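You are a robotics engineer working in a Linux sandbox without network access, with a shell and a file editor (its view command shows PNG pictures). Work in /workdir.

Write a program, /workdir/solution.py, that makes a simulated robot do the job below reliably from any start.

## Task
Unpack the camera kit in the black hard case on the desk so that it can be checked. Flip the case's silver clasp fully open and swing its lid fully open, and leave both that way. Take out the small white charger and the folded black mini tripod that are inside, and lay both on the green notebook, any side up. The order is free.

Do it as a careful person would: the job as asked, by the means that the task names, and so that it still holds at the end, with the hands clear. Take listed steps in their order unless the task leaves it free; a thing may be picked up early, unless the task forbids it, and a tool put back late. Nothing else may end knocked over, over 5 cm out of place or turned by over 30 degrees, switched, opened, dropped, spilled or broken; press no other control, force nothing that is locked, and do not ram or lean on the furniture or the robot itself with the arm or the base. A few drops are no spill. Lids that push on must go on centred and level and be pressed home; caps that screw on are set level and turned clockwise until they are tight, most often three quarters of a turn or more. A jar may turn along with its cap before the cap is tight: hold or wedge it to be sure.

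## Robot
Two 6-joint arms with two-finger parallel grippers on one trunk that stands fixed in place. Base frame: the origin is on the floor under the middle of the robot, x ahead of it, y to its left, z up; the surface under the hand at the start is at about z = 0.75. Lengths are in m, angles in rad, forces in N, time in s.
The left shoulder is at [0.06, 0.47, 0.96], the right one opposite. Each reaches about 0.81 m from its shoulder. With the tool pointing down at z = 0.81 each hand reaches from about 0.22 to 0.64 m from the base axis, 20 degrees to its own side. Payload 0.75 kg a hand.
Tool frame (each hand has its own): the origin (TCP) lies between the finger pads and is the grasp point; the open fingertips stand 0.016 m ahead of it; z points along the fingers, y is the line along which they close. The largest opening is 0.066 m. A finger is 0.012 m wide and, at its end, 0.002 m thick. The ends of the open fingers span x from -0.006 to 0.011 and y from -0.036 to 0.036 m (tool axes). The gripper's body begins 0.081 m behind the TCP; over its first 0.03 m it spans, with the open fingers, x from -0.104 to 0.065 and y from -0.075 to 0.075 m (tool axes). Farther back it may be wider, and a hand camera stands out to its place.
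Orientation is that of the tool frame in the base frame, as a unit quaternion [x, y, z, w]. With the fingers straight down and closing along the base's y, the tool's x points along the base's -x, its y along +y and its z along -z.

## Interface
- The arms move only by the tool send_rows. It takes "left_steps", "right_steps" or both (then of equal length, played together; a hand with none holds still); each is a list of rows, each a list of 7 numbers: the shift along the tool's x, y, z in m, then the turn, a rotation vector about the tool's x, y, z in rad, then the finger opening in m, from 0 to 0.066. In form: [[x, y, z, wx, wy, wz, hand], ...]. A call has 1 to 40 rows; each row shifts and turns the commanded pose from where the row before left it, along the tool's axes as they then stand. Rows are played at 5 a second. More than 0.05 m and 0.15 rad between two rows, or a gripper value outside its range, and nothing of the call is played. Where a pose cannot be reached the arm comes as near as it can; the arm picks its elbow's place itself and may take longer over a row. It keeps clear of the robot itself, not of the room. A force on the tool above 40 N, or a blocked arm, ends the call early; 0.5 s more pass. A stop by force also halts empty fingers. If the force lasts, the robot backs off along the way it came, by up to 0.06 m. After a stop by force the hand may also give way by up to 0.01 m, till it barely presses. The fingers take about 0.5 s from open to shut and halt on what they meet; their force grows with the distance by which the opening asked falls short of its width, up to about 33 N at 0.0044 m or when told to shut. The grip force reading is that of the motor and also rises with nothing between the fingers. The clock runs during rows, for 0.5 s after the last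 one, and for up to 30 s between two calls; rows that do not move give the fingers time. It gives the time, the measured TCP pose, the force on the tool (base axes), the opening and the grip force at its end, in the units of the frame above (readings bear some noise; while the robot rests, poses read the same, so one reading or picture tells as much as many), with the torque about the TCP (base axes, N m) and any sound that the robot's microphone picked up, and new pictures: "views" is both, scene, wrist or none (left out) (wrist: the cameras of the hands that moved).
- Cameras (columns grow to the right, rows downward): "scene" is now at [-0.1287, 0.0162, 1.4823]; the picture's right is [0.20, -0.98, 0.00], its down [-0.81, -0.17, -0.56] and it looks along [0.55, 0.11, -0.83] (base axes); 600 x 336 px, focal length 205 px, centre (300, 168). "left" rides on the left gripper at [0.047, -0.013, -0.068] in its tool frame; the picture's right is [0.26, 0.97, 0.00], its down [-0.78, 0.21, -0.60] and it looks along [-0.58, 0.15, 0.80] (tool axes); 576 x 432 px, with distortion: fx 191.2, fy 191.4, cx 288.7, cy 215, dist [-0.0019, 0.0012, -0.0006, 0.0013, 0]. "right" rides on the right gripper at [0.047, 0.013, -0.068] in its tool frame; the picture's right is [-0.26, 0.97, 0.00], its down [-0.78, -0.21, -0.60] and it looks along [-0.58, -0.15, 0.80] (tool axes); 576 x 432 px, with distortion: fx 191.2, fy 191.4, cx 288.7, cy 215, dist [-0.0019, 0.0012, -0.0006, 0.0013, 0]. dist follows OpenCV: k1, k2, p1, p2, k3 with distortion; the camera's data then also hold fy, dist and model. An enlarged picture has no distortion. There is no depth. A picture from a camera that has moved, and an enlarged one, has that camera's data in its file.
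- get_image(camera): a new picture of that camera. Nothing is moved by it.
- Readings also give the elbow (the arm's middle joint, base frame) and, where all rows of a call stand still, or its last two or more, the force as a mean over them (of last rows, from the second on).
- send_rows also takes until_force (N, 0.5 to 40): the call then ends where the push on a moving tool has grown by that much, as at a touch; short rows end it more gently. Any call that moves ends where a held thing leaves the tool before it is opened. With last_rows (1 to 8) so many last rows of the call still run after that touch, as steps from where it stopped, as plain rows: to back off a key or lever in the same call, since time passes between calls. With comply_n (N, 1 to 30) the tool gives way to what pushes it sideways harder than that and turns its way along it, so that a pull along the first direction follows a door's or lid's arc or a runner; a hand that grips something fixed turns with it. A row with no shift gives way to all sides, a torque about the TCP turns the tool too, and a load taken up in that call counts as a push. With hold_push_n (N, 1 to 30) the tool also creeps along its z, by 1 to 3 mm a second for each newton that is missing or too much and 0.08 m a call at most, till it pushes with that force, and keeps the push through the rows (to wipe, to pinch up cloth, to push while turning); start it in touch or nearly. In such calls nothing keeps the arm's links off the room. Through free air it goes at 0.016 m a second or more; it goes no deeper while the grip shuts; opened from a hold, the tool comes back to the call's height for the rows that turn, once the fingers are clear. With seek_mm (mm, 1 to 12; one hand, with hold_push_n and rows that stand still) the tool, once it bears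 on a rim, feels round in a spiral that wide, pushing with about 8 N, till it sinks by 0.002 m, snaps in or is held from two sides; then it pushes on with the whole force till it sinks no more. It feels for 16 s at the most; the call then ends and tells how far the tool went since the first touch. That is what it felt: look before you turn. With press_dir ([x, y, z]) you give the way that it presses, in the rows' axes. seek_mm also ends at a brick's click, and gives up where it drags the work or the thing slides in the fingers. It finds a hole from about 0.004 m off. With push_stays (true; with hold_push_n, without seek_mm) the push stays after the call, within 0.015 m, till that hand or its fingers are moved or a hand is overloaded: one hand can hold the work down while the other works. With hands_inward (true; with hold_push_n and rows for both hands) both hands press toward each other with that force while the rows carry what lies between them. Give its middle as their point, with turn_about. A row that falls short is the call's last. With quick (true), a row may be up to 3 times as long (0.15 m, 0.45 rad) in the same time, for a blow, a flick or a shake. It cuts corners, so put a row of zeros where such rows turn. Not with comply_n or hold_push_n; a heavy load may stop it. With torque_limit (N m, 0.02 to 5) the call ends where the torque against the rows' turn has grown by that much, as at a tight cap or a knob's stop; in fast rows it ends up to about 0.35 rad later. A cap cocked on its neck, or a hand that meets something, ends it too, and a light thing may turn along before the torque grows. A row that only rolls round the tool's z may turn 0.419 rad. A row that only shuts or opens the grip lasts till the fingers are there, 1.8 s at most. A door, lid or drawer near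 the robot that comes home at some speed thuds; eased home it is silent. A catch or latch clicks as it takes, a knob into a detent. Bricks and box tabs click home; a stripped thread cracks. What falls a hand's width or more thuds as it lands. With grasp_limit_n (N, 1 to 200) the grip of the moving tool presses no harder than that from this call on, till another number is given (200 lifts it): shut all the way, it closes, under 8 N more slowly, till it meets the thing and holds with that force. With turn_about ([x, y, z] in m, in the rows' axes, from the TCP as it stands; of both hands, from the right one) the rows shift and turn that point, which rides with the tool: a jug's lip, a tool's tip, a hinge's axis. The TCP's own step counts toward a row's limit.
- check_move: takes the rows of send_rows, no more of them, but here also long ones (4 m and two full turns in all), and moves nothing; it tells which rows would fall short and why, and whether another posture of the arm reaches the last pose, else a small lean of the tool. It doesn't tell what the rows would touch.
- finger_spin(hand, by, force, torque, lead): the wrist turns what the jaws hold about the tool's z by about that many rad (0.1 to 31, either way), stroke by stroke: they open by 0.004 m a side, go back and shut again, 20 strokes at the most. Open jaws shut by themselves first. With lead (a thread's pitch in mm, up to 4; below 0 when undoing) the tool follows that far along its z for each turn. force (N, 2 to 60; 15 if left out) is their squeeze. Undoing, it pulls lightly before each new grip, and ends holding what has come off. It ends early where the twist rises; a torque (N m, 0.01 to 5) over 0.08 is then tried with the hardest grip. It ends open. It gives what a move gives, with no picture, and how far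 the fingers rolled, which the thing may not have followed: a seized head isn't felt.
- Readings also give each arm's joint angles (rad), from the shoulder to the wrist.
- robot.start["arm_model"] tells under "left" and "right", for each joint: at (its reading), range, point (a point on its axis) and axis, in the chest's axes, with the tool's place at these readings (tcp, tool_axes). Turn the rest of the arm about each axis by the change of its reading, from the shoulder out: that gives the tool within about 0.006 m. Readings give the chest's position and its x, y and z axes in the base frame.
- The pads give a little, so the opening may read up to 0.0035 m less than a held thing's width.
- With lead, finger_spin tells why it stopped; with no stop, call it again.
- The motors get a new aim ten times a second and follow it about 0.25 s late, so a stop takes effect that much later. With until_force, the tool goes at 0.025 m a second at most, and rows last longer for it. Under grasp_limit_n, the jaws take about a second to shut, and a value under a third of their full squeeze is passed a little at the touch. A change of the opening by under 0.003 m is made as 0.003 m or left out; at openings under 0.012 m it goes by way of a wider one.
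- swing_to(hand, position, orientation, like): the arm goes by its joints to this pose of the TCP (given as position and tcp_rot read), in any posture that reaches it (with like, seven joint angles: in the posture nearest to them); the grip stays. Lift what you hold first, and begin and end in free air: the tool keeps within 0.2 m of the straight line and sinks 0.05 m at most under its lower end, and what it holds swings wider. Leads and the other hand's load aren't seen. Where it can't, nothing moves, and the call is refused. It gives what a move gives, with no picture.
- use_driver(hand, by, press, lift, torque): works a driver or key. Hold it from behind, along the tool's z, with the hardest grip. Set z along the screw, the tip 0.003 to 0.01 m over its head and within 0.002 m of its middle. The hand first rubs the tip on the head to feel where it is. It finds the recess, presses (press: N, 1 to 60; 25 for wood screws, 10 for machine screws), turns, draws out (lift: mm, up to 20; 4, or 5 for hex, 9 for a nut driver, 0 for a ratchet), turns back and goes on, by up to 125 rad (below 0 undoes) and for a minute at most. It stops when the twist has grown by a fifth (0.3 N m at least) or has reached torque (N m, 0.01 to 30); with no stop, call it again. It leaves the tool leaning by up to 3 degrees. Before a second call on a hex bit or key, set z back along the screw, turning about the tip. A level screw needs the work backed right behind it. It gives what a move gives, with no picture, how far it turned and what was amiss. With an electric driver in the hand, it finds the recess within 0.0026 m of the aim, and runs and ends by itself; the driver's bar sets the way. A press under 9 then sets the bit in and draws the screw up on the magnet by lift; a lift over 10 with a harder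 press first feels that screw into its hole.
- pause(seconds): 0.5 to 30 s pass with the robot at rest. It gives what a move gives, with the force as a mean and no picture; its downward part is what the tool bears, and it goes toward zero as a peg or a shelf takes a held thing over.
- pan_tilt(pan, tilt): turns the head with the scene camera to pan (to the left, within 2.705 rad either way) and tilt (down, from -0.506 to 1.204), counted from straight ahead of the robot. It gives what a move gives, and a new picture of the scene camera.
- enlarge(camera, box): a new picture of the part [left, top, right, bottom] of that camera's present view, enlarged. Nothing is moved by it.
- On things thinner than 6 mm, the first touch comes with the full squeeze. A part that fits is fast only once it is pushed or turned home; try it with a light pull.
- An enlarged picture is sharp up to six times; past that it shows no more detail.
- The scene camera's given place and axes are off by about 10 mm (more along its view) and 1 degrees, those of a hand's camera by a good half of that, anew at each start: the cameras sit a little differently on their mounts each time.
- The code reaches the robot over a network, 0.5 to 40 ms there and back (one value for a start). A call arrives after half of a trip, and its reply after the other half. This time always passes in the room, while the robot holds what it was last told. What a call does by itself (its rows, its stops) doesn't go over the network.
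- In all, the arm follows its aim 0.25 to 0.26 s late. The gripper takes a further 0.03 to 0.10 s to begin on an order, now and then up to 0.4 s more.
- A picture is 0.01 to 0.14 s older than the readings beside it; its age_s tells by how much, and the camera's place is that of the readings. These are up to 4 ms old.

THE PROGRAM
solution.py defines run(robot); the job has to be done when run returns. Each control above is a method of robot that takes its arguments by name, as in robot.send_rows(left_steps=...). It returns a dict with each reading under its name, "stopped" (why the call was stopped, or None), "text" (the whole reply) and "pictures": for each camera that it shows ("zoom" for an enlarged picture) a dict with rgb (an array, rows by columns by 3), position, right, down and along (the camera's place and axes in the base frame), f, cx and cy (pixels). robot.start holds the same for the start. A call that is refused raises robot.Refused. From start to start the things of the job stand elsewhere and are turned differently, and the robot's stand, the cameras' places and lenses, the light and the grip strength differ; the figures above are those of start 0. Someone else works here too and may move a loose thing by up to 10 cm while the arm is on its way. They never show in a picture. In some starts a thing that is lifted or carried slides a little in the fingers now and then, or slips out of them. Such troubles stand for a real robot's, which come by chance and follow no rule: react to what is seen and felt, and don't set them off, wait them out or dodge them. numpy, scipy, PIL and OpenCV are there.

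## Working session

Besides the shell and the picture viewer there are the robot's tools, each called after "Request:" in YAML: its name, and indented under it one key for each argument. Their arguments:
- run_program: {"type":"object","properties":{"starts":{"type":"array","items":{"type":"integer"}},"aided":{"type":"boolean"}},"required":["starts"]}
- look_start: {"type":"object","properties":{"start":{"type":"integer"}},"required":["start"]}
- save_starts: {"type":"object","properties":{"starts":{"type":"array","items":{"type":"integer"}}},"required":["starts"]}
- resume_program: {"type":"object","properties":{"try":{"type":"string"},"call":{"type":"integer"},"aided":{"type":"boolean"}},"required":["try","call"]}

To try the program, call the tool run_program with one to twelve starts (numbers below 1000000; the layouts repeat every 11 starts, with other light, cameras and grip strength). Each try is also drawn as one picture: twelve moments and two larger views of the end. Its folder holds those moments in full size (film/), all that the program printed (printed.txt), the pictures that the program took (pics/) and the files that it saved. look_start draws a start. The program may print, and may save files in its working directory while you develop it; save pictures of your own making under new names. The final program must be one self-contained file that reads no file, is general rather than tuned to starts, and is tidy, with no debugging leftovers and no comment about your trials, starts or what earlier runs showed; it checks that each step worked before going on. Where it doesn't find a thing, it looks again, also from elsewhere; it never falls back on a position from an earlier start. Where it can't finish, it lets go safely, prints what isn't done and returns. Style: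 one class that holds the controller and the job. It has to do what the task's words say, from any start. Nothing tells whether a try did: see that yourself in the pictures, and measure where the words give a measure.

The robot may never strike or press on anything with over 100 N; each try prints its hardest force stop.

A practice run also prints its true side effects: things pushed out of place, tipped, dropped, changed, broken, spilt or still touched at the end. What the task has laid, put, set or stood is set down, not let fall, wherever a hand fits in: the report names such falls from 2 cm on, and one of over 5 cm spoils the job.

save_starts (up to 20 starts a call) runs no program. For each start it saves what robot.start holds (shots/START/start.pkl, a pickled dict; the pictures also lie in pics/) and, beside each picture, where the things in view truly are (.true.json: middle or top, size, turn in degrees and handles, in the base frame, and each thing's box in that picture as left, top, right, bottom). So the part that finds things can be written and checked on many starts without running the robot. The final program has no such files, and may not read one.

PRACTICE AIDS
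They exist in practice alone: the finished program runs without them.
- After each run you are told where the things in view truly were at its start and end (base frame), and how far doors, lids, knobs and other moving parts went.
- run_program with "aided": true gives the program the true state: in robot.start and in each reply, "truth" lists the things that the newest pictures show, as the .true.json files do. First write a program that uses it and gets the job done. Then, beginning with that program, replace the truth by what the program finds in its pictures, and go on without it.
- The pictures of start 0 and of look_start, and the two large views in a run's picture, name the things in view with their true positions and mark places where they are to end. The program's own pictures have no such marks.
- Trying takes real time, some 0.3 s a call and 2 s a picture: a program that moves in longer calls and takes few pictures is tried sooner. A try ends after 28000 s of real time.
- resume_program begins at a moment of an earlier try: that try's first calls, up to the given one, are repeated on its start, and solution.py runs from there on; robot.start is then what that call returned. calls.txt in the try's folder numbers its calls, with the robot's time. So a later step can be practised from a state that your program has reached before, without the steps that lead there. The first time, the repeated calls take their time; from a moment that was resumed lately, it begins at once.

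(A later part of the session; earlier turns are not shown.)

Request:
run_program:
  starts: [10,7,5,14,17,20]
  aided: true

```text
start 10: the program ran to its end; ended at 307 s after 223 calls; force stops 0; side effects: none; picture: runs/018_start10/film.png
truly, at the start (base frame, m): hard case clasp middle [0.36, 0.047, 0.826], turned to 0.0 degrees (shut 0.0, open 100.0); hard case lid middle [0.36, 0.149, 0.849], turned to -0.0 degrees (shut 0.0, open 115.0); notebook middle [0.295, -0.085, 0.756], turned -170.0 degrees; hard case middle [0.36, 0.146, 0.789], turned 0.0 degrees
truly, at the end (base frame, m): hard case clasp middle [0.364, 0.044, 0.808], turned to 100.0 degrees (shut 0.0, open 100.0); hard case lid middle [0.361, 0.311, 0.909], turned to 115.0 degrees (shut 0.0, open 115.0); plug charger middle [0.324, -0.139, 0.775], turned -76.0 degrees; notebook middle [0.295, -0.085, 0.756], turned -170.0 degrees; folded mini tripod middle [0.261, -0.09, 0.775], turned -122.0 degrees; hard case middle [0.363, 0.153, 0.789], turned 1.0 degrees
truly, parts that move: hard case clasp turns from 0 (shut) to 100 (open) degrees: 0 at the start, 0 to 100 on the way, 100 at the end; hard case lid turns from 0 (shut) to 115 (open) degrees: -0 at the start, -0 to 115 on the way, 115 at the end; cable drawer slides from 0 (shut) to 312 (open) mm: 0 at the start, 0 to 0 on the way, 0 at the end; pencil drawer slides from 0 (shut) to 312 (open) mm: 0 at the start, 0 to 0 on the way, 0 at the end; front tripod leg turns from 0 (shut) to 55 (open) degrees: -0 at the start, -0 to 0.1 on the way, -0 at the end; rear tripod leg turns from 0 (shut) to 55 (open) degrees: -0 at the start, -0 to -0 on the way, -0 at the end; lower tripod leg turns from 0 (shut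) to 55 (open) degrees: -0 at the start, -0 to 0.1 on the way, -0 at the end
done

start 7: the program ran to its end; ended at 375 s after 265 calls; force stops 0; side effects: none; picture: runs/018_start7/film.png
truly, at the start (base frame, m): hard case clasp middle [0.36, -0.003, 0.826], turned to 0.0 degrees (shut 0.0, open 100.0); hard case lid middle [0.36, 0.099, 0.849], turned to -0.0 degrees (shut 0.0, open 115.0); notebook middle [0.318, -0.336, 0.756], turned -144.0 degrees; hard case middle [0.36, 0.096, 0.789], turned 0.0 degrees
truly, at the end (base frame, m): hard case clasp middle [0.365, -0.008, 0.808], turned to 100.0 degrees (shut 0.0, open 100.0); hard case lid middle [0.384, 0.259, 0.909], turned to 115.0 degrees (shut 0.0, open 115.0); plug charger middle [0.264, -0.315, 0.775], turned -59.0 degrees; notebook middle [0.318, -0.336, 0.756], turned -144.0 degrees; folded mini tripod middle [0.366, -0.348, 0.775], turned -56.0 degrees; front tripod leg middle [0.326, -0.306, 0.783], turned to -0.0 degrees (shut 0.0, open 55.0); rear tripod leg middle [0.337, -0.298, 0.778], turned to 0.0 degrees (shut 0.0, open 55.0); lower tripod leg middle [0.328, -0.304, 0.769], turned to -0.0 degrees (shut 0.0, open 55.0)
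truly, parts that move: hard case clasp turns from 0 (shut) to 100 (open) degrees: 0 at the start, 0 to 100 on the way, 100 at the end; hard case lid turns from 0 (shut) to 115 (open) degrees: -0 at the start, -0 to 115 on the way, 115 at the end; cable drawer slides from 0 (shut) to 312 (open) mm: 0 at the start, 0 to 0 on the way, 0 at the end; pencil drawer slides from 0 (shut) to 312 (open) mm: 0 at the start, 0 to 0 on the way, 0 at the end; front tripod leg turns from 0 (shut) to 55 (open) degrees: -0 at the start, -0 to -0 on the way, -0 at the end; rear tripod leg turns from 0 (shut) to 55 (open) degrees: -0 at the start, -0 to -0 on the way, 0 at the end; lower tripod leg turns from 0 (shut) to 55 (open) degrees: -0 at the start, -0 to 0.1 on the way, -0 at the end; top desk drawer slides from 0 (shut) to 343 (open) mm: 0 at the start, 0 to 0 on the way, 0 at the end
unpack: the left hand does not see the tripod
done

start 5: the program ran to its end; ended at 481 s after 373 calls; force stops 0; side effects: plug charger was let fall 5 cm into its place; picture: runs/018_start5/film.png
truly, at the start (base frame, m): hard case clasp middle [0.41, 0.047, 0.826], turned to 0.0 degrees (shut 0.0, open 100.0); hard case lid middle [0.41, 0.149, 0.849], turned to -0.0 degrees (shut 0.0, open 115.0); notebook middle [0.345, -0.189, 0.756], turned -21.0 degrees; hard case middle [0.41, 0.146, 0.789], turned 0.0 degrees
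truly, at the end (base frame, m): hard case clasp middle [0.385, 0.058, 0.808], turned to 100.0 degrees (shut 0.0, open 100.0); hard case lid middle [0.423, 0.322, 0.909], turned to 115.0 degrees (shut 0.0, open 115.0); plug charger middle [0.366, 0.172, 0.785], turned 100.0 degrees; notebook middle [0.345, -0.189, 0.756], turned -21.0 degrees; folded mini tripod middle [0.367, -0.215, 0.775], turned -117.0 degrees; front tripod leg middle [0.384, -0.16, 0.783], turned to -0.0 degrees (shut 0.0, open 55.0); hard case middle [0.4, 0.165, 0.789], turned -8.0 degrees; rear tripod leg middle [0.395, -0.166, 0.778], turned to -0.0 degrees (shut 0.0, open 55.0); lower tripod leg middle [0.386, -0.161, 0.769], turned to -0.0 degrees (shut 0.0, open 55.0)
truly, parts that move: hard case clasp turns from 0 (shut) to 100 (open) degrees: 0 at the start, 0 to 100 on the way, 100 at the end; hard case lid turns from 0 (shut) to 115 (open) degrees: -0 at the start, -0 to 115 on the way, 115 at the end; cable drawer slides from 0 (shut) to 312 (open) mm: 0 at the start, 0 to 0 on the way, 0 at the end; pencil drawer slides from 0 (shut) to 312 (open) mm: 0 at the start, 0 to 0 on the way, 0 at the end; front tripod leg turns from 0 (shut) to 55 (open) degrees: -0 at the start, -0 to 0.1 on the way, -0 at the end; rear tripod leg turns from 0 (shut) to 55 (open) degrees: -0 at the start, -0 to -0 on the way, -0 at the end; lower tripod leg turns from 0 (shut) to 55 (open) degrees: -0 at the start, -0 to 0.1 on the way, -0 at the end; top desk drawer slides from 0 (shut) to 343 (open) mm: 0 at the start, 0 to 0 on the way, 0 at the end
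unpack: the left hand was stopped: stopped in row 6 (left hand): the held thing left the tool; the commanded pose is now the measured one
unpack: the fingers missed the charger
unpack: the left hand does not see the charger
unpack: the left hand does not see the charger
unpack: the left hand does not see the charger
unpack: the left hand does not see the charger
unpack: the left hand does not see the charger
unpack: the left hand does not see the charger
unpack: the left hand does not see the charger
unpack: the left hand does not see the charger
unpack: the left hand was stopped: stopped in row 7 (left hand): the held thing left the tool; the commanded pose is now the measured one
not done: charger

start 14: the program ran to its end; ended at 375 s after 271 calls; force stops 0; side effects: none; picture: runs/018_start14/film.png
truly, at the start (base frame, m): hard case clasp middle [0.36, 0.047, 0.826], turned to 0.0 degrees (shut 0.0, open 100.0); hard case lid middle [0.36, 0.149, 0.849], turned to -0.0 degrees (shut 0.0, open 115.0); notebook middle [0.364, -0.16, 0.756], turned -124.0 degrees; hard case middle [0.36, 0.146, 0.789], turned 0.0 degrees
truly, at the end (base frame, m): hard case clasp middle [0.362, 0.04, 0.808], turned to 100.0 degrees (shut 0.0, open 100.0); hard case lid middle [0.376, 0.306, 0.909], turned to 115.0 degrees (shut 0.0, open 115.0); plug charger middle [0.307, -0.154, 0.775], turned -37.0 degrees; notebook middle [0.364, -0.16, 0.756], turned -124.0 degrees; folded mini tripod middle [0.4, -0.201, 0.775], turned -74.0 degrees; hard case middle [0.368, 0.148, 0.789], turned -3.0 degrees; front tripod leg middle [0.375, -0.149, 0.783], turned to -0.0 degrees (shut 0.0, open 55.0); rear tripod leg middle [0.387, -0.145, 0.778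], turned to -0.0 degrees (shut 0.0, open 55.0); lower tripod leg middle [0.377, -0.148, 0.769], turned to -0.0 degrees (shut 0.0, open 55.0)
truly, parts that move: hard case clasp turns from 0 (shut) to 100 (open) degrees: 0 at the start, 0 to 100 on the way, 100 at the end; hard case lid turns from 0 (shut) to 115 (open) degrees: -0 at the start, -0 to 115 on the way, 115 at the end; cable drawer slides from 0 (shut) to 312 (open) mm: 0 at the start, 0 to 0 on the way, 0 at the end; pencil drawer slides from 0 (shut) to 312 (open) mm: 0 at the start, 0 to 0 on the way, 0 at the end; front tripod leg turns from 0 (shut) to 55 (open) degrees: -0 at the start, -0 to -0 on the way, -0 at the end; rear tripod leg turns from 0 (shut) to 55 (open) degrees: -0 at the start, -0 to -0 on the way, -0 at the end; lower tripod leg turns from 0 (shut) to 55 (open) degrees: -0 at the start, -0 to 0.7 on the way, -0 at the end
unpack: the left hand does not see the tripod
done

start 17: the program ran to its end; ended at 626 s after 486 calls; force stops 0; side effects: none; picture: runs/018_start17/film.png
truly, at the start (base frame, m): hard case clasp middle [0.36, 0.047, 0.826], turned to 0.0 degrees (shut 0.0, open 100.0); hard case lid middle [0.36, 0.149, 0.849], turned to -0.0 degrees (shut 0.0, open 115.0); notebook middle [0.305, -0.18, 0.756], turned -169.0 degrees; hard case middle [0.36, 0.146, 0.789], turned 0.0 degrees
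truly, at the end (base frame, m): hard case clasp middle [0.366, 0.042, 0.808], turned to 100.0 degrees (shut 0.0, open 100.0); hard case lid middle [0.379, 0.309, 0.909], turned to 115.0 degrees (shut 0.0, open 115.0); plug charger middle [0.377, 0.018, 0.762], turned -68.0 degrees; notebook middle [0.308, -0.178, 0.756], turned -170.0 degrees; folded mini tripod middle [0.351, -0.184, 0.775], turned -74.0 degrees; hard case middle [0.371, 0.15, 0.789], turned -3.0 degrees; front tripod leg middle [0.326, -0.132, 0.783], turned to -0.0 degrees (shut 0.0, open 55.0); rear tripod leg middle [0.339, -0.129, 0.778], turned to -0.0 degrees (shut 0.0, open 55.0); lower tripod leg middle [0.328, -0.132, 0.769], turned to -0.0 degrees (shut 0.0, open 55.0)
truly, parts that move: hard case clasp turns from 0 (shut) to 100 (open) degrees: 0 at the start, 0 to 100 on the way, 100 at the end; hard case lid turns from 0 (shut) to 115 (open) degrees: -0 at the start, -0 to 115 on the way, 115 at the end; cable drawer slides from 0 (shut) to 312 (open) mm: 0 at the start, 0 to 0 on the way, 0 at the end; pencil drawer slides from 0 (shut) to 312 (open) mm: 0 at the start, 0 to 0 on the way, 0 at the end; front tripod leg turns from 0 (shut) to 55 (open) degrees: -0 at the start, -0 to -0 on the way, -0 at the end; rear tripod leg turns from 0 (shut) to 55 (open) degrees: -0 at the start, -0 to -0 on the way, -0 at the end; lower tripod leg turns from 0 (shut) to 55 (open) degrees: -0 at the start, -0 to 0.1 on the way, -0 at the end; drum of reel number fifteen turns from 0 (shut) to 360 (open) degrees: -29 at the start, -29 to -29 on the way, -29 at the end
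unpack: the fingers missed the charger
unpack: the right hand does not see the charger
unpack: the right hand does not see the charger
draw_back: a pose is out of the right arm's reach
unpack: the charger is not to be seen
draw_back: a pose is out of the right arm's reach
unpack: the charger is not to be seen
draw_back: a pose is out of the right arm's reach
unpack: the charger is not to be seen
draw_back: a pose is out of the right arm's reach
unpack: the charger is not to be seen
draw_back: a pose is out of the right arm's reach
unpack: the charger is not to be seen
draw_back: a pose is out of the right arm's reach
unpack: the charger is not to be seen
draw_back: a pose is out of the right arm's reach
unpack: the left hand does not see the tripod
not done: charger

start 20: the program ran to its end; ended at 433 s after 312 calls; force stops 1, the hardest at 42 N; side effects: none; picture: runs/018_start20/film.png
truly, at the start (base frame, m): hard case clasp middle [0.36, -0.003, 0.826], turned to 0.0 degrees (shut 0.0, open 100.0); hard case lid middle [0.36, 0.099, 0.849], turned to -0.0 degrees (shut 0.0, open 115.0); notebook middle [0.3, -0.221, 0.756], turned -22.0 degrees; hard case middle [0.36, 0.096, 0.789], turned 0.0 degrees
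truly, at the end (base frame, m): hard case clasp middle [0.378, 0.006, 0.808], turned to 100.0 degrees (shut 0.0, open 100.0); hard case lid middle [0.362, 0.273, 0.909], turned to 115.0 degrees (shut 0.0, open 115.0); plug charger middle [0.294, -0.168, 0.775], turned -106.0 degrees; notebook middle [0.3, -0.221, 0.756], turned -22.0 degrees; folded mini tripod middle [0.277, -0.258, 0.778], turned -142.0 degrees; lower tripod leg middle [0.325, -0.227, 0.783], turned to -0.0 degrees (shut 0.0, open 55.0); front tripod leg middle [0.329, -0.233, 0.771], turned to 0.0 degrees (shut 0.0, open 55.0); rear tripod leg middle [0.32, -0.222, 0.771], turned to -0.0 degrees (shut 0.0, open 55.0); hard case middle [0.372, 0.114, 0.789], turned 3.0 degrees
truly, parts that move: hard case clasp turns from 0 (shut) to 100 (open) degrees: 0 at the start, 0 to 100 on the way, 100 at the end; hard case lid turns from 0 (shut) to 115 (open) degrees: -0 at the start, -0 to 115 on the way, 115 at the end; cable drawer slides from 0 (shut) to 312 (open) mm: 0 at the start, 0 to 0 on the way, 0 at the end; pencil drawer slides from 0 (shut) to 312 (open) mm: 0 at the start, 0 to 0 on the way, 0 at the end; front tripod leg turns from 0 (shut) to 55 (open) degrees: -0 at the start, -0 to -0 on the way, 0 at the end; rear tripod leg turns from 0 (shut) to 55 (open) degrees: -0 at the start, -0 to 0.1 on the way, -0 at the end; lower tripod leg turns from 0 (shut) to 55 (open) degrees: -0 at the start, -0 to 0.1 on the way, -0 at the end; top desk drawer slides from 0 (shut) to 343 (open) mm: 0 at the start, 0 to 0 on the way, 0 at the end
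unpack: the right hand was stopped: stopped in row 8 (right hand): the held thing left the tool; the commanded pose is now the measured one
unpack: the right hand was stopped: stopped in row 3 (right hand): the force on the tool passed its limit at 42 N (the readings are from after the stop); the commanded pose is now the measured one
done
```

```bash
cd /workdir && wc -l src/core.py src/dev.py && ls runs | tail -5 && ls runs/018 && cat src/core.py | head -520
```

```text
 1077 src/core.py
  150 src/dev.py
 1227 total
018_start14
018_start17
018_start20
018_start5
018_start7ls: cannot access 'runs/018': No such file or directory
```

```bash
cd /workdir && sed -n 1,560p src/core.py
```

```text
"""Open the camera case and lay its charger and tripod on the green notebook.

The head camera finds the things and checks every step. Before a hand touches anything, its own
camera fits a model of the case to correct the hand's pose. The right hand opens the clasp and
lifts the lid, the left one swings the lid open. An item that no one hand can take from the case
to the notebook is set down on a bare part of the desk, where the other hand picks it up.
"""
from itertools import product

import cv2
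import numpy as np
from scipy.ndimage import distance_transform_edt, map_coordinates
from scipy.spatial.transform import Rotation

HANDS = ("left", "right")
OTHER = {"left": "right", "right": "left"}
ITEMS = ("charger", "tripod")
TRIES = {"clasp": 5, "lid": 5, "charger": 10, "tripod": 10}
X, Y, Z = np.eye(3)
DESK = 0.75

# The arms: level reach with the tool down, sag at rest, and each joint's reading minus its
# command after a move down and after a move up its range.
REACH = 0.595
SAG = 0.008
JOINT_LAG = np.array([[2, 26, 0, 6, 0, 3, 0], [-2, -8, 0, -4, 0, -2, 0]]) / 1000
PARK = {"left": np.array([0.27, 0.42, 1.10]), "right": np.array([0.27, -0.42, 1.10])}
CARRY = 0.11

# The gripper, in tool axes. TAPER lists a finger's distance from its tip, half width and thickness.
WIDE = 0.066
TIP = np.array([0.0026, 0.0, 0.016])
TAPER = np.array([(0, 5, 2), (12, 8, 7), (24, 12, 13), (35, 15, 18), (47, 19, 22), (58, 23, 25), (69, 28, 27),
                  (80, 30, 28)]) / 1000

# The case, in its own axes: origin under its middle, y from the clasp to the hinge.
HALF = np.array([0.0572, 0.0946])
CORNER, WALL = 0.019, 0.003
FLOOR, RIM, TOP = 0.004, 0.079, 0.1055
HINGE = np.array([0.0, 0.096, RIM])
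PIVOT = np.array([0.0, -0.100, 0.063])
LID_OPEN, CLASP_OPEN = 115, 100

# Half length, half width and height of the loose things; their own x runs along them.
SIZE = {"notebook": np.array([0.105, 0.074, 0.013]),
        "charger": np.array([0.021, 0.018, 0.024]),
        "tripod": np.array([0.058, 0.012, 0.025])}
RING = -0.0135  # Where the bright ring sits between the tripod's head and its legs.
SEAT = np.array([0.05, 0.028])  # The first item lies this far off the notebook's middle, to leave room for the second.

# The grid on which each loose thing is searched, and the least score at which it counts as found.
CELL = {"notebook": 0.007, "charger": 0.004, "tripod": 0.00125}
LEAST = {"notebook": 0.35, "charger": 0.33, "tripod": 0.44}


def turn(vector):
    return Rotation.from_rotvec(vector).as_matrix()


def spin(axis, degrees):
    return turn(axis * np.radians(degrees))


def rotvec(matrix):
    return Rotation.from_matrix(matrix).as_rotvec()


def frame(along, closing):
    """Tool axes for fingers that point along one direction and close along another."""
    return np.column_stack([np.cross(closing, along), closing, along])


def put(points, spot):
    """From the axes of a spot (x, y, yaw, height over the desk) to the base frame."""
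    return np.asarray(points) @ turn(Z * spot[2]).T + [spot[0], spot[1], DESK + spot[3]]


def local(points, spot):
    """From the base frame to the axes of a spot."""
    return (np.asarray(points) - [spot[0], spot[1], DESK + spot[3]]) @ turn(Z * spot[2])


def outside(points, half, corner=0.0):
    """Level distance of points from a rectangle with round corners; below zero within it."""
    beyond = np.abs(points[..., :2]) - half[:2] + corner
    return np.linalg.norm(np.maximum(beyond, 0), axis=-1) + np.minimum(beyond.max(-1), 0) - corner


DOWN = frame(-Z, Y)


class Unpacker:
    """Controller of both arms and the job of unpacking the case."""

    def __init__(self, robot):
        self.robot = robot
        self.state = robot.start
        self.chest = np.array(robot.start["chest position"])
        self.arm = {hand: {key: np.array(value, float) for key, value in robot.start["arm_model"][hand].items()}
                    for hand in HANDS}
        self.goal = {hand: self.joints(hand) for hand in HANDS}
        self.aim = {hand: self.reading(hand) for hand in HANDS}
        self.trim = {hand: np.zeros(3) for hand in HANDS}
        self.way = {hand: np.full(7, 0.5) for hand in HANDS}
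        self.grip = {hand: WIDE for hand in HANDS}
        self.parked = set()
        self.mount, self.shift, self.twist, self.doubt, self.sighted = {}, {}, {}, {}, {}
        for hand in HANDS:
            self.forget(hand)
        self.scene, self.front = None, 0.0
        self.case, self.lid, self.clasp = None, 0, 0
        self.spot, self.in_sight, self.laid = {}, set(), set()
        self.held = None
        self.undone = ["clasp", "lid", *ITEMS]

    # ------------------------------------------------------------------- arms

    def joints(self, hand):
        return np.array(self.state[hand + "_joint angles"])

    def reading(self, hand):
        return np.array(self.state[hand + "_position"]), Rotation.from_quat(self.state[hand + "_tcp_rot"]).as_matrix()

    def pose(self, hand):
        """Where the tool really is: its reading, corrected by what its camera saw."""
        place, axes = self.reading(hand)
        return place + self.shift[hand], self.twist[hand] @ axes

    def forget(self, hand):
        """Drop the correction of a hand's pose."""
        self.shift[hand], self.twist[hand] = np.zeros(3), np.eye(3)
        self.doubt[hand] = np.diag([0.014, 0.014, 0.008] + [0.045] * 3) ** 2
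        self.sighted[hand] = self.reading(hand)

    def spare(self, hand, spots):
        """How much of its reach a hand has left at these spots."""
        shoulder = self.chest + self.arm[hand]["point"][0] + self.shift[hand]
        return REACH - np.linalg.norm(spots[..., :2] - shoulder[:2], axis=-1)

    def nearer(self, spot):
        return max(HANDS, key=lambda hand: self.spare(hand, spot))

    def forward(self, hand, joints):
        """Tool place, tool axes and Jacobian at these joint angles."""
        arm = self.arm[hand]
        axes, origin, points, lines = np.eye(3), self.chest, [], []
        for point, axis, step in zip(arm["point"], arm["axis"], turn(arm["axis"] * (joints - arm["at"])[:, None])):
            points.append(axes @ point + origin)
            lines.append(axes @ axis)
            origin = origin + axes @ (point - step @ point)
            axes = axes @ step
        place = axes @ arm["tcp"] + origin
        jacobian = np.vstack([np.cross(lines, place - np.array(points)).T, np.transpose(lines)])
        return place, Rotation.from_matrix(axes @ arm["tool_axes"].T).as_matrix(), jacobian

    def inverse(self, hand, place, axes, joints):
        """Joint angles near the given ones that read as this pose, or None."""
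        low, high = self.arm[hand]["range"].T
        weight = np.array([1, 1, 1, 0.2, 0.2, 0.2])
        for _ in range(25):
            now, now_axes, jacobian = self.forward(hand, joints)
            miss = np.r_[place - now, rotvec(axes @ now_axes.T)] * weight
            if np.abs(miss).max() < 5e-5:
                return joints
            jacobian = jacobian * weight[:, None]
            step = jacobian.T @ np.linalg.solve(jacobian @ jacobian.T + 1e-5 * np.eye(6), miss)
            joints = np.clip(joints + step * min(1, 0.5 / np.abs(step).max()), low + 0.06 * (high > low),
                             high - 0.03 * (high > low))
        return None

    def plan(self, hand, poses, step=0.035):
        """Joint angles along straight lines through real tool poses, or None if out of reach."""
        joints, path = self.goal[hand], []
        place, axes, _ = self.forward(hand, joints)
        for to_place, to_axes in poses:
            to_place, to_axes = to_place - self.shift[hand], self.twist[hand].T @ to_axes
            swing = rotvec(to_axes @ axes.T)
            count = int(max(np.linalg.norm(to_place - place), np.linalg.norm(swing) / 3.5) / step) + 1
            for part in np.arange(1, count + 1) / count:
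                joints = self.inverse(hand, place + part * (to_place - place), turn(part * swing) @ axes, joints)
                if joints is None:
                    return None
                path.append(joints)
            place, axes = to_place, to_axes
        return path

    def reaches(self, hand, poses):
        return self.plan(hand, poses, step=0.1) is not None

    def drive(self, hand, path, rest=2):
        """Play a joint path, leading each joint by its friction."""
        rows = []
        for joints in path:
            way = self.way[hand] = np.clip(self.way[hand] + (joints - self.goal[hand]) / 0.002, 0, 1)
            self.goal[hand] = joints
            place, axes, _ = self.forward(hand, joints - (1 - way) * JOINT_LAG[0] - way * JOINT_LAG[1])
            place = place + self.trim[hand]
            last, last_axes = self.aim[hand]
            swing = rotvec(last_axes.T @ axes)
            count = int(max(np.linalg.norm(place - last) / 0.048, np.linalg.norm(swing) / 0.145)) + 1
            for part in np.arange(count) / count:
                step = (last_axes @ turn(part * swing)).T @ (place - last) / count
                rows.append([*step.tolist(), *(swing / count).tolist(), self.grip[hand]])
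            self.aim[hand] = place, axes
            self.parked.discard(hand)
        rows += [[0.0] * 6 + [self.grip[hand]]] * rest
        for first in range(0, len(rows), 40):
            self.state = self.robot.send_rows(**{hand + "_steps": rows[first:first + 40]}, views="none")
            if self.state["stopped"]:
                self.goal[hand], self.aim[hand] = self.joints(hand), self.reading(hand)
                raise RuntimeError(f"the {hand} hand was stopped: {self.state['stopped']}")

    def stroke(self, hand, poses, step=0.008):
        """Go through real tool poses, so many metres a row, whatever the hand meets."""
        path = self.plan(hand, poses, step)
        if path is None:
            raise RuntimeError(f"a pose is out of the {hand} arm's reach")
        self.drive(hand, path)

    def move(self, hand, poses, step=0.035):
        """Go through real tool poses in free air and settle onto the last one."""
        if hand in self.parked and self.reaches(hand, [self.detour(hand, *poses[0]), *poses]):
            poses = [self.detour(hand, *poses[0]), *poses]
        self.stroke(hand, poses, step)
        goal = self.goal[hand]
        for _ in range(2):
            miss = poses[-1][0] - self.pose(hand)[0]
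            if np.linalg.norm(miss) < 0.002:
                break
            self.trim[hand] = np.clip(self.trim[hand] + 0.8 * miss, -0.03, 0.03)
            self.goal[hand] = np.where(np.abs(self.joints(hand) - goal) > 0.004, self.joints(hand), goal)
            self.drive(hand, [goal], rest=3)

    def set_grip(self, hand, opening):
        if opening != self.grip[hand]:
            self.grip[hand] = float(opening)
            self.drive(hand, [], rest=4)

    @staticmethod
    def detour(hand, place, axes):
        """A pose high over the open lid, between a pose at work and the hand's parking place."""
        return np.r_[0.6 * place[:2] + 0.4 * PARK[hand][:2], 1.08], axes

    def park(self, hand):
        """Lift the hand and swing it aside, out of the head camera's view of the desk."""
        if hand in self.parked:
            return
        place, axes = self.pose(hand)
        if place[2] < 1.03:
            for pose in (self.detour(hand, place, axes), self.detour(hand, place, DOWN), (place + 0.08 * Z, axes)):
                if self.reaches(hand, [pose]):
                    self.stroke(hand, [pose], step=0.035)
                    break
        joints = self.inverse(hand, PARK[hand], DOWN, self.arm[hand]["at"])
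        self.state = self.robot.swing_to(hand=hand, position=PARK[hand].tolist(), like=joints.tolist(),
                                         orientation=Rotation.from_matrix(DOWN).as_quat().tolist())
        self.goal[hand], self.aim[hand] = self.joints(hand), (PARK[hand], DOWN)
        self.trim[hand] = SAG * Z
        self.set_grip(hand, WIDE)
        self.parked.add(hand)

    # ----------------------------------------------------------------- shapes

    @staticmethod
    def slab(half, corner, levels):
        """Points around a box with round corners; levels are pairs of height and inset."""
        arc = np.linspace(0, np.pi / 2, 6)
        quarter = np.column_stack([np.cos(arc), np.sin(arc)])
        return np.array([(sx * x, sy * y, z) for z, inset in levels for sx in (1, -1) for sy in (1, -1)
                         for x, y in half - corner + (corner - inset) * quarter])

    @staticmethod
    def fingers(opening, length):
        """Corner points of the last stretch of both fingers, in tool axes."""
        tip = np.array([(x, y, 16) for x in (-2.2, 7.4) for y in (0, 1.7)]) / 1000
        root = np.array([(x, y, -19) for x in (-14.6, 14.4) for y in (3.4, 17.6)]) / 1000
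        finger = np.vstack([tip, tip + (root - tip) * length / 0.035]) + Y * opening / 2
        return [finger, finger * [1, -1, 1]]

    @staticmethod
    def skin(opening):
        """Points on the outside of the fingers and on the front of the gripper's body, in tool axes."""
        flanks = [(x * width, side * (opening / 2 + thickness), TIP[2] - back)
                  for back, width, thickness in TAPER for x in (-1, 0, 1) for side in (-1, 1)]
        rail = [(x, y, -0.077) for x in (-0.02, 0.02) for y in np.linspace(-0.075, 0.075, 9)]
        mounts = [(x, y, -0.081) for x in (-0.104, -0.06, 0.065) for y in (-0.025, 0.025)]
        return np.array(flanks + rail + mounts)

    def gripper(self, hand):
        """Fingers and body of a hand as convex point sets in the base frame."""
        place, axes = self.pose(hand)
        body = np.array([(x, y, z) for x in (-0.08, 0.06) for y in (-0.07, 0.07) for z in (-0.075, -0.2)])
        return [part @ axes.T + place for part in self.fingers(self.state[hand + "_opening"], 0.08) + [body]]

    def at_case(self, tip, axes):
        """The tool pose that puts the fingertips at a point and attitude given in the case's axes."""
        axes = turn(Z * self.case[2]) @ axes
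        return put(tip, self.case) - axes @ TIP, axes

    def case_parts(self, lid):
        """Body, lid and clasp as convex point sets in the base frame, with the lid at this angle."""
        arc = [(1 - np.sin(a), 1 - np.cos(a)) for a in np.linspace(0, np.pi / 2, 4)]
        body = self.slab(HALF, CORNER, [(0.025 * up, 0.0075 * inward) for up, inward in arc] + [(RIM, 0)])
        cover = self.slab(HALF, CORNER, [(TOP - 0.0065 * down, 0.0065 * inward) for down, inward in arc] + [(RIM, 0)])
        clasp = np.array([(x, y, z) for x in (-0.013, 0.013)
                          for y, z in ((-0.004, -0.002), (0.002, -0.002), (0.004, 0.027), (-0.009, 0.027))])
        return [put(part, self.case) for part in
                (body, (cover - HINGE) @ spin(X, -lid).T + HINGE, clasp @ spin(X, self.clasp).T + PIVOT)]

    def thing_parts(self, name):
        """A loose thing as convex point sets in its own axes."""
        half, height = SIZE[name][:2], SIZE[name][2]
        if name == "notebook":
            return [self.slab(half, 0.003, [(0, 0), (height, 0)])]
        if name == "charger":
            return [self.slab(half, 0.006, [(0, 0.003), (0.004, 0), (height - 0.004, 0), (height, 0.003)])]
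        legs, hub = [(-11, 13), (56, 13)], [(-36, 7), (-30, 14), (-10, 14)]
        ball = [(-59, 4), (-55, 8.5), (-49, 10), (-43, 7), (-35, 4)]
        around = np.linspace(0, 2 * np.pi, 12, endpoint=False)
        return [np.array([(x, radius * np.cos(a), 13 + radius * np.sin(a)) for x, radius in rod for a in around]) / 1000
                for rod in (legs, hub, ball)]

    @staticmethod
    def footprint(name, spots):
        """Points around an item's foot at each of these spots."""
        along, across = (np.array(list(product((-1, -0.5, 0, 0.5, 1), (-1, 1)))) * SIZE[name][:2]).T
        x, y, yaw = (spots[..., index, None] for index in range(3))
        return np.stack(np.broadcast_arrays(x + along * np.cos(yaw) - across * np.sin(yaw),
                                            y + along * np.sin(yaw) + across * np.cos(yaw), DESK), -1)

    def in_case(self, spot):
        return outside(local([*spot[:2], DESK], self.case), HALF) < 0

    def room_on_notebook(self, name, spots):
        return -outside(local(self.footprint(name, spots), self.spot["notebook"]), SIZE["notebook"]).max(-1)

    def level_at(self, spot):
        """The height over the desk of what an item at this spot lies on."""
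        if self.in_case(spot):
            return FLOOR
        within = -outside(local([*spot[:2], DESK], self.spot["notebook"]), SIZE["notebook"])
        return SIZE["notebook"][2] * np.clip(0.5 + within / 0.04, 0, 1)

    def clearance(self, points, name, inside):
        """The least distance of points, in the open case or out of it, from the case and the other item."""
        own = local(points, self.case)
        wall = outside(own, HALF, CORNER)
        lid = (own - HINGE) @ spin(X, -LID_OPEN) + HINGE
        gaps = [np.maximum(-wall - WALL if inside else wall, own[..., 2] - RIM),
                np.maximum(outside(lid, HALF), np.abs(lid[..., 2] - (TOP + RIM) / 2) - (TOP - RIM) / 2),
                np.maximum(outside(own - PIVOT + 0.013 * Y, np.array([0.015, 0.016])), own[..., 2] - PIVOT[2])]
        for other in set(ITEMS) & set(self.spot) - {name}:
            near = local(points, self.spot[other])
            gaps.append(np.maximum(outside(near, SIZE[other]), near[..., 2] - SIZE[other][2]))
        return np.min(gaps, axis=(0, -1))

    # --------------------------------------------------------------- pictures

    @staticmethod
    def project(picture, points):
        offset = np.asarray(points) - picture["position"]
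        depth = np.maximum(offset @ picture["along"], 0.004)
        x, y = offset @ picture["right"] / depth, offset @ picture["down"] / depth
        k1, k2, p1, p2 = picture.get("dist", np.zeros(4))[:4]
        u, v = np.clip(x, -1.6, 1.6), np.clip(y, -1.6, 1.6)
        r2 = u * u + v * v
        gain = 1 + k1 * r2 + k2 * r2 * r2
        x, y = x * gain + 2 * p1 * u * v + p2 * (r2 + 2 * u * u), y * gain + 2 * p2 * u * v + p1 * (r2 + 2 * v * v)
        return np.stack([picture["cx"] + picture["f"] * x,
                         picture["cy"] + picture.get("fy", picture["f"]) * y], -1) - 0.5

    @staticmethod
    def sample(image, pixels):
        return map_coordinates(image, [pixels[..., 1], pixels[..., 0]], order=1, mode="nearest")

    @staticmethod
    def evidence(picture, name):
        """An image that is low on the named thing and rises by about 0.1 or more across its outline."""
        rgb = cv2.GaussianBlur(picture["rgb"].astype(np.float32), (0, 0), 0.8)
        red, green, blue = np.moveaxis(rgb, 2, 0)
        light = rgb.mean(2)
        level = np.percentile(light, 70) + 1
        if name == "case":
            return (np.abs(red - green) + 0.3 * np.maximum(0, light - 1.5 * level)) / level
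        if name == "clasp":
            return np.abs(red - green) / level
        if name == "notebook":
            return 0.7 * np.clip((red - green) / (light + 10), -0.15, 0.1)
        if name == "charger":
            return -0.25 * np.minimum(green, blue) / level
        if name == "tripod":
            return 0.3 * np.log(light + 0.1 * level)
        return np.log(12 + rgb.max(2) + np.abs(red - green)) / 3

    def free_pixels(self, picture, blockers):
        """Mask of the picture without its border and without what the given convex things cover."""
        free = np.zeros(picture["rgb"].shape[:2], np.uint8)
        free[1:-1, 1:-1] = 1
        for points in blockers:
            cv2.fillConvexPoly(free, cv2.convexHull(self.project(picture, points).astype(np.int32)), 0)
        return cv2.erode(free, np.ones((9, 9), np.uint8))

    def hand_view(self, hand):
        """A new picture of a hand's camera, placed by the corrected pose of the hand."""
        picture = dict(self.robot.get_image(camera=hand)["pictures"][hand])
        place, axes = self.pose(hand)
        picture.update({key: axes @ vector for key, vector in self.mount[hand].items()})
        picture["position"] = picture["position"] + place
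        blockers = self.fingers(self.state[hand + "_opening"], 0.06)
        if self.held:
            _, name, grasp = self.held
            grasp_place, grasp_axes = self.grasp_pose(name, np.zeros(4), grasp)
            box = self.slab(SIZE[name][:2] + 0.005, 0.003, [(DESK - 0.003, 0), (DESK + SIZE[name][2] + 0.003, 0)])
            blockers.append((box - grasp_place) @ grasp_axes)
        picture["free"] = self.free_pixels(picture, [part @ axes.T + place for part in blockers])
        return picture

    def head_view(self, point, span):
        """An enlarged picture of the head camera, span metres high around a point."""
        height, width = self.scene["rgb"].shape[:2]
        half = np.array([width / height, 1]) * self.scene["f"] * span / 2
        half /= np.linalg.norm(point - self.scene["position"])
        middle = np.clip(self.project(self.scene, point), half, [width, height] - half)
        reply = self.robot.enlarge(camera="scene", box=np.r_[middle - half, middle + half].tolist())
        picture = dict(reply["pictures"]["zoom"])
        picture["free"] = self.free_pixels(picture, [part for hand in HANDS for part in self.gripper(hand)])
        return picture

    def top_view(self, picture, image, xs, ys, z):
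        """An image of this picture laid onto a level plane: rows run along xs, columns along ys."""
        grid = np.stack(np.broadcast_arrays(xs[:, None], ys[None], z), -1)
        pixels = self.project(picture, grid).astype(np.float32)
        return cv2.remap(image.astype(np.float32), pixels[..., 0], pixels[..., 1], cv2.INTER_LINEAR)

    def outline(self, picture, parts, only=None):
        """Points on the joint outline of convex parts, with the outward direction in the picture."""
        flat = [self.project(picture, part[:, :3]).astype(np.float32) for part in parts]
        hulls = [cv2.convexHull(pixels, returnPoints=False)[:, 0] for pixels in flat]
        points, normals = [], []
        for index in range(len(parts)) if only is None else only:
            ring = np.append(hulls[index], hulls[index][0])
            sides = np.diff(flat[index][ring], axis=0).astype(float)
            run = np.append(0, np.cumsum(np.linalg.norm(sides, axis=1)))
            at = np.linspace(0, run[-1], int(min(run[-1] / 3, 400)), endpoint=False)
            side = np.searchsorted(run, at, side="right") - 1
            share = ((at - run[side]) / np.diff(run)[side])[:, None]
            point = parts[index][ring[side]] * (1 - share) + parts[index][ring[side + 1]] * share
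            normal = sides[side][:, ::-1] * [1, -1] / np.diff(run)[side, None]
            beyond = self.project(picture, point[:, :3]) + 2 * normal
            keep = self.sample(picture["free"], beyond) > 0
            for other in set(range(len(parts))) - {index}:
                hull = flat[other][hulls[other]]
                keep &= np.array([cv2.pointPolygonTest(hull, pixel, False) < 0 for pixel in beyond.tolist()], bool)
            points.append(point[keep])
            normals.append(normal[keep])
        return np.vstack(points), np.vstack(normals)

    def edges(self, image, pixels, normals, reach):
        """Distance to, and height of, the steepest rise along each normal."""
        steps = np.arange(-reach - 1, reach + 1.1, 0.5)
        profile = self.sample(image, pixels[:, None] + steps[:, None] * normals[:, None])
        rise, steps = profile[:, 4:] - profile[:, :-4], steps[2:-2]
        peak = np.clip(np.argmax(rise * (1 - 0.4 * (steps / reach) ** 2), axis=1), 1, len(steps) - 2)
        before, top, after = (rise[np.arange(len(peak)), peak + k] for k in (-1, 0, 1))
        return steps[peak] + 0.25 * np.clip((before - after) / np.minimum(before - 2 * top + after, -1e-6), -2, 2), top

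    def fit(self, picture, name, shape, doubt):
        """Fit the outline of the named thing to a picture.

        shape(x) gives its convex parts for the unknowns x, whose covariance is doubt.
        Returns x, its new covariance and the share of the outline that the picture confirms.
        """
        image, root, size = self.evidence(picture, name), np.linalg.cholesky(doubt), len(doubt)

        def linearise(z):
            shapes = [shape(root @ (z + 0.01 * unit)) for unit in np.eye(size + 1, size, -1)]
            parts = [np.hstack(part) for part in zip(*shapes)]
            points, normals = self.outline(picture, parts, (0, 1) if name == "case" else None)
            pixels = self.project(picture, points.reshape(len(points), size + 1, 3))
            return pixels[:, 0], normals, 100 * (pixels[:, 1:] - pixels[:, :1])

        best = -np.inf, np.zeros(size), doubt, 0.0
        pixels, normals, slopes = linearise(np.zeros(size))
        if len(pixels) < 20:
            return best[1:]
        few = slice(None, None, len(pixels) // 80 + 1)
        draws = 1.2 * np.random.default_rng(0).normal(size=(5000, size))
        tried = pixels[few] + np.einsum("pji,tj->tpi", slopes[few], draws)
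        smooth = cv2.GaussianBlur(image, (0, 0), 2.0)
        rise = self.sample(smooth, tried + 3 * normals[few]) - self.sample(smooth, tried - 3 * normals[few])
        for z in draws[np.argsort(-np.clip(rise, -0.05, 0.2).mean(1))[:4]]:
            for reach in (8, 6, 4, 3, 2):
                pixels, normals, slopes = linearise(z)
                if len(pixels) < 20:
                    break
                distance, height = self.edges(image, pixels, normals, reach)
                across, trust = np.einsum("pi,pji->pj", normals, slopes), np.clip(height / 0.1, 0, 1)
                step = np.zeros(size)
                for _ in range(5):
                    weight = 0.25 * trust / (1 + ((distance - across @ step) / (0.3 * reach)) ** 2) ** 2
                    sureness = across.T @ (across * weight[:, None]) + np.eye(size)
                    step = np.linalg.solve(sureness, across.T @ (weight * distance) - z)
                z = z + step
            else:
                share = np.mean(trust * (np.abs(distance - across @ step) < 1.3))
                if share - 0.003 * z @ z > best[0]:
                    best = share - 0.003 * z @ z, root @ z, root @ np.linalg.inv(sureness) @ root.T, share
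        return best[1:]

    def match(self, picture, name, xs, ys, yaws, level):
        """How much of a loose thing's outline shows as edges, for each yaw and each point of a level grid."""
        above = {"position": 2 * Z, "right": X, "down": Y, "along": -Z, "f": 4000, "cx": 400, "cy": 400,
                 "free": np.ones((800, 800))}
        points, normals = self.outline(above, self.thing_parts(name))
        marks = np.stack([points[:, :2], normals])
        if name == "tripod":
            ring = [[(RING + 0.0018 * side, y), (-side, 0)] for side in (-1, 1) for y in np.linspace(-0.008, 0.008, 27)]
            marks = np.hstack([marks, np.swapaxes(ring, 0, 1)])
        cell = CELL[name]
        pad = int(np.linalg.norm(marks[0], axis=1).max() / cell) + 2
        wide = [line[0] + cell * np.arange(-pad, len(line) + pad) for line in (xs, ys)]
        image, seen = (self.top_view(picture, layer, *wide, DESK + level + 0.55 * SIZE[name][2])
                       for layer in (self.evidence(picture, name), picture["free"]))
        slope = np.dstack(np.gradient(cv2.GaussianBlur(image, (0, 0), 0.5)))
        slope *= ((seen >= 1) / np.maximum(np.linalg.norm(slope, axis=2), 0.04))[..., None]
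        scores = []
        for yaw in yaws:
            points, normals = marks @ turn(Z * yaw)[:2, :2].T
            pattern = np.zeros((2 * pad + 1, 2 * pad + 1, 2), np.float32)
            np.add.at(pattern, tuple(np.rint(points.T / cell).astype(int) + pad), normals / len(points))
            scores.append(cv2.matchTemplate(slope, pattern, cv2.TM_CCORR))
        return np.array(scores)

    # ---------------------------------------------------------------- finding

    def calibrate(self, hand):
        """Find how the camera sits on its hand from where it sees the open fingers; returns whether they fitted."""
        picture = dict(self.robot.get_image(camera=hand)["pictures"][hand])
        place, axes = self.reading(hand)
        mount = {key: axes.T @ picture[key] for key in ("right", "down", "along")}
        mount["position"] = axes.T @ (picture["position"] - place)
        picture.update(mount)
        opening = self.state[hand + "_opening"]
        roots = [np.vstack([finger[4:], longer[4:]])
                 for finger, longer in zip(self.fingers(opening, 0.028), self.fingers(opening, 0.05))]
        picture["free"] = self.free_pixels(picture, roots)
        offset, _, share = self.fit(picture, "fingers", lambda x: [part - x for part in self.fingers(opening, 0.04)],
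                                    np.eye(3) * 0.0045 ** 2)
        mount["position"] = mount["position"] + offset
        self.mount[hand] = mount
        return share > 0.6

    def aim_head(self, pan):
        self.state = self.robot.pan_tilt(pan=pan, tilt=0.95)
        self.scene = self.state["pictures"]["scene"]

    def search_case(self):
        """The spot where a colourless dark patch of the case's size has most coloured desk around it."""
        xs, ys = np.arange(0.08, 0.8, 0.005), np.arange(-0.5, 0.7, 0.005)
        rgb = self.top_view(self.scene, self.scene["rgb"], xs, ys, DESK + TOP / 2)
```

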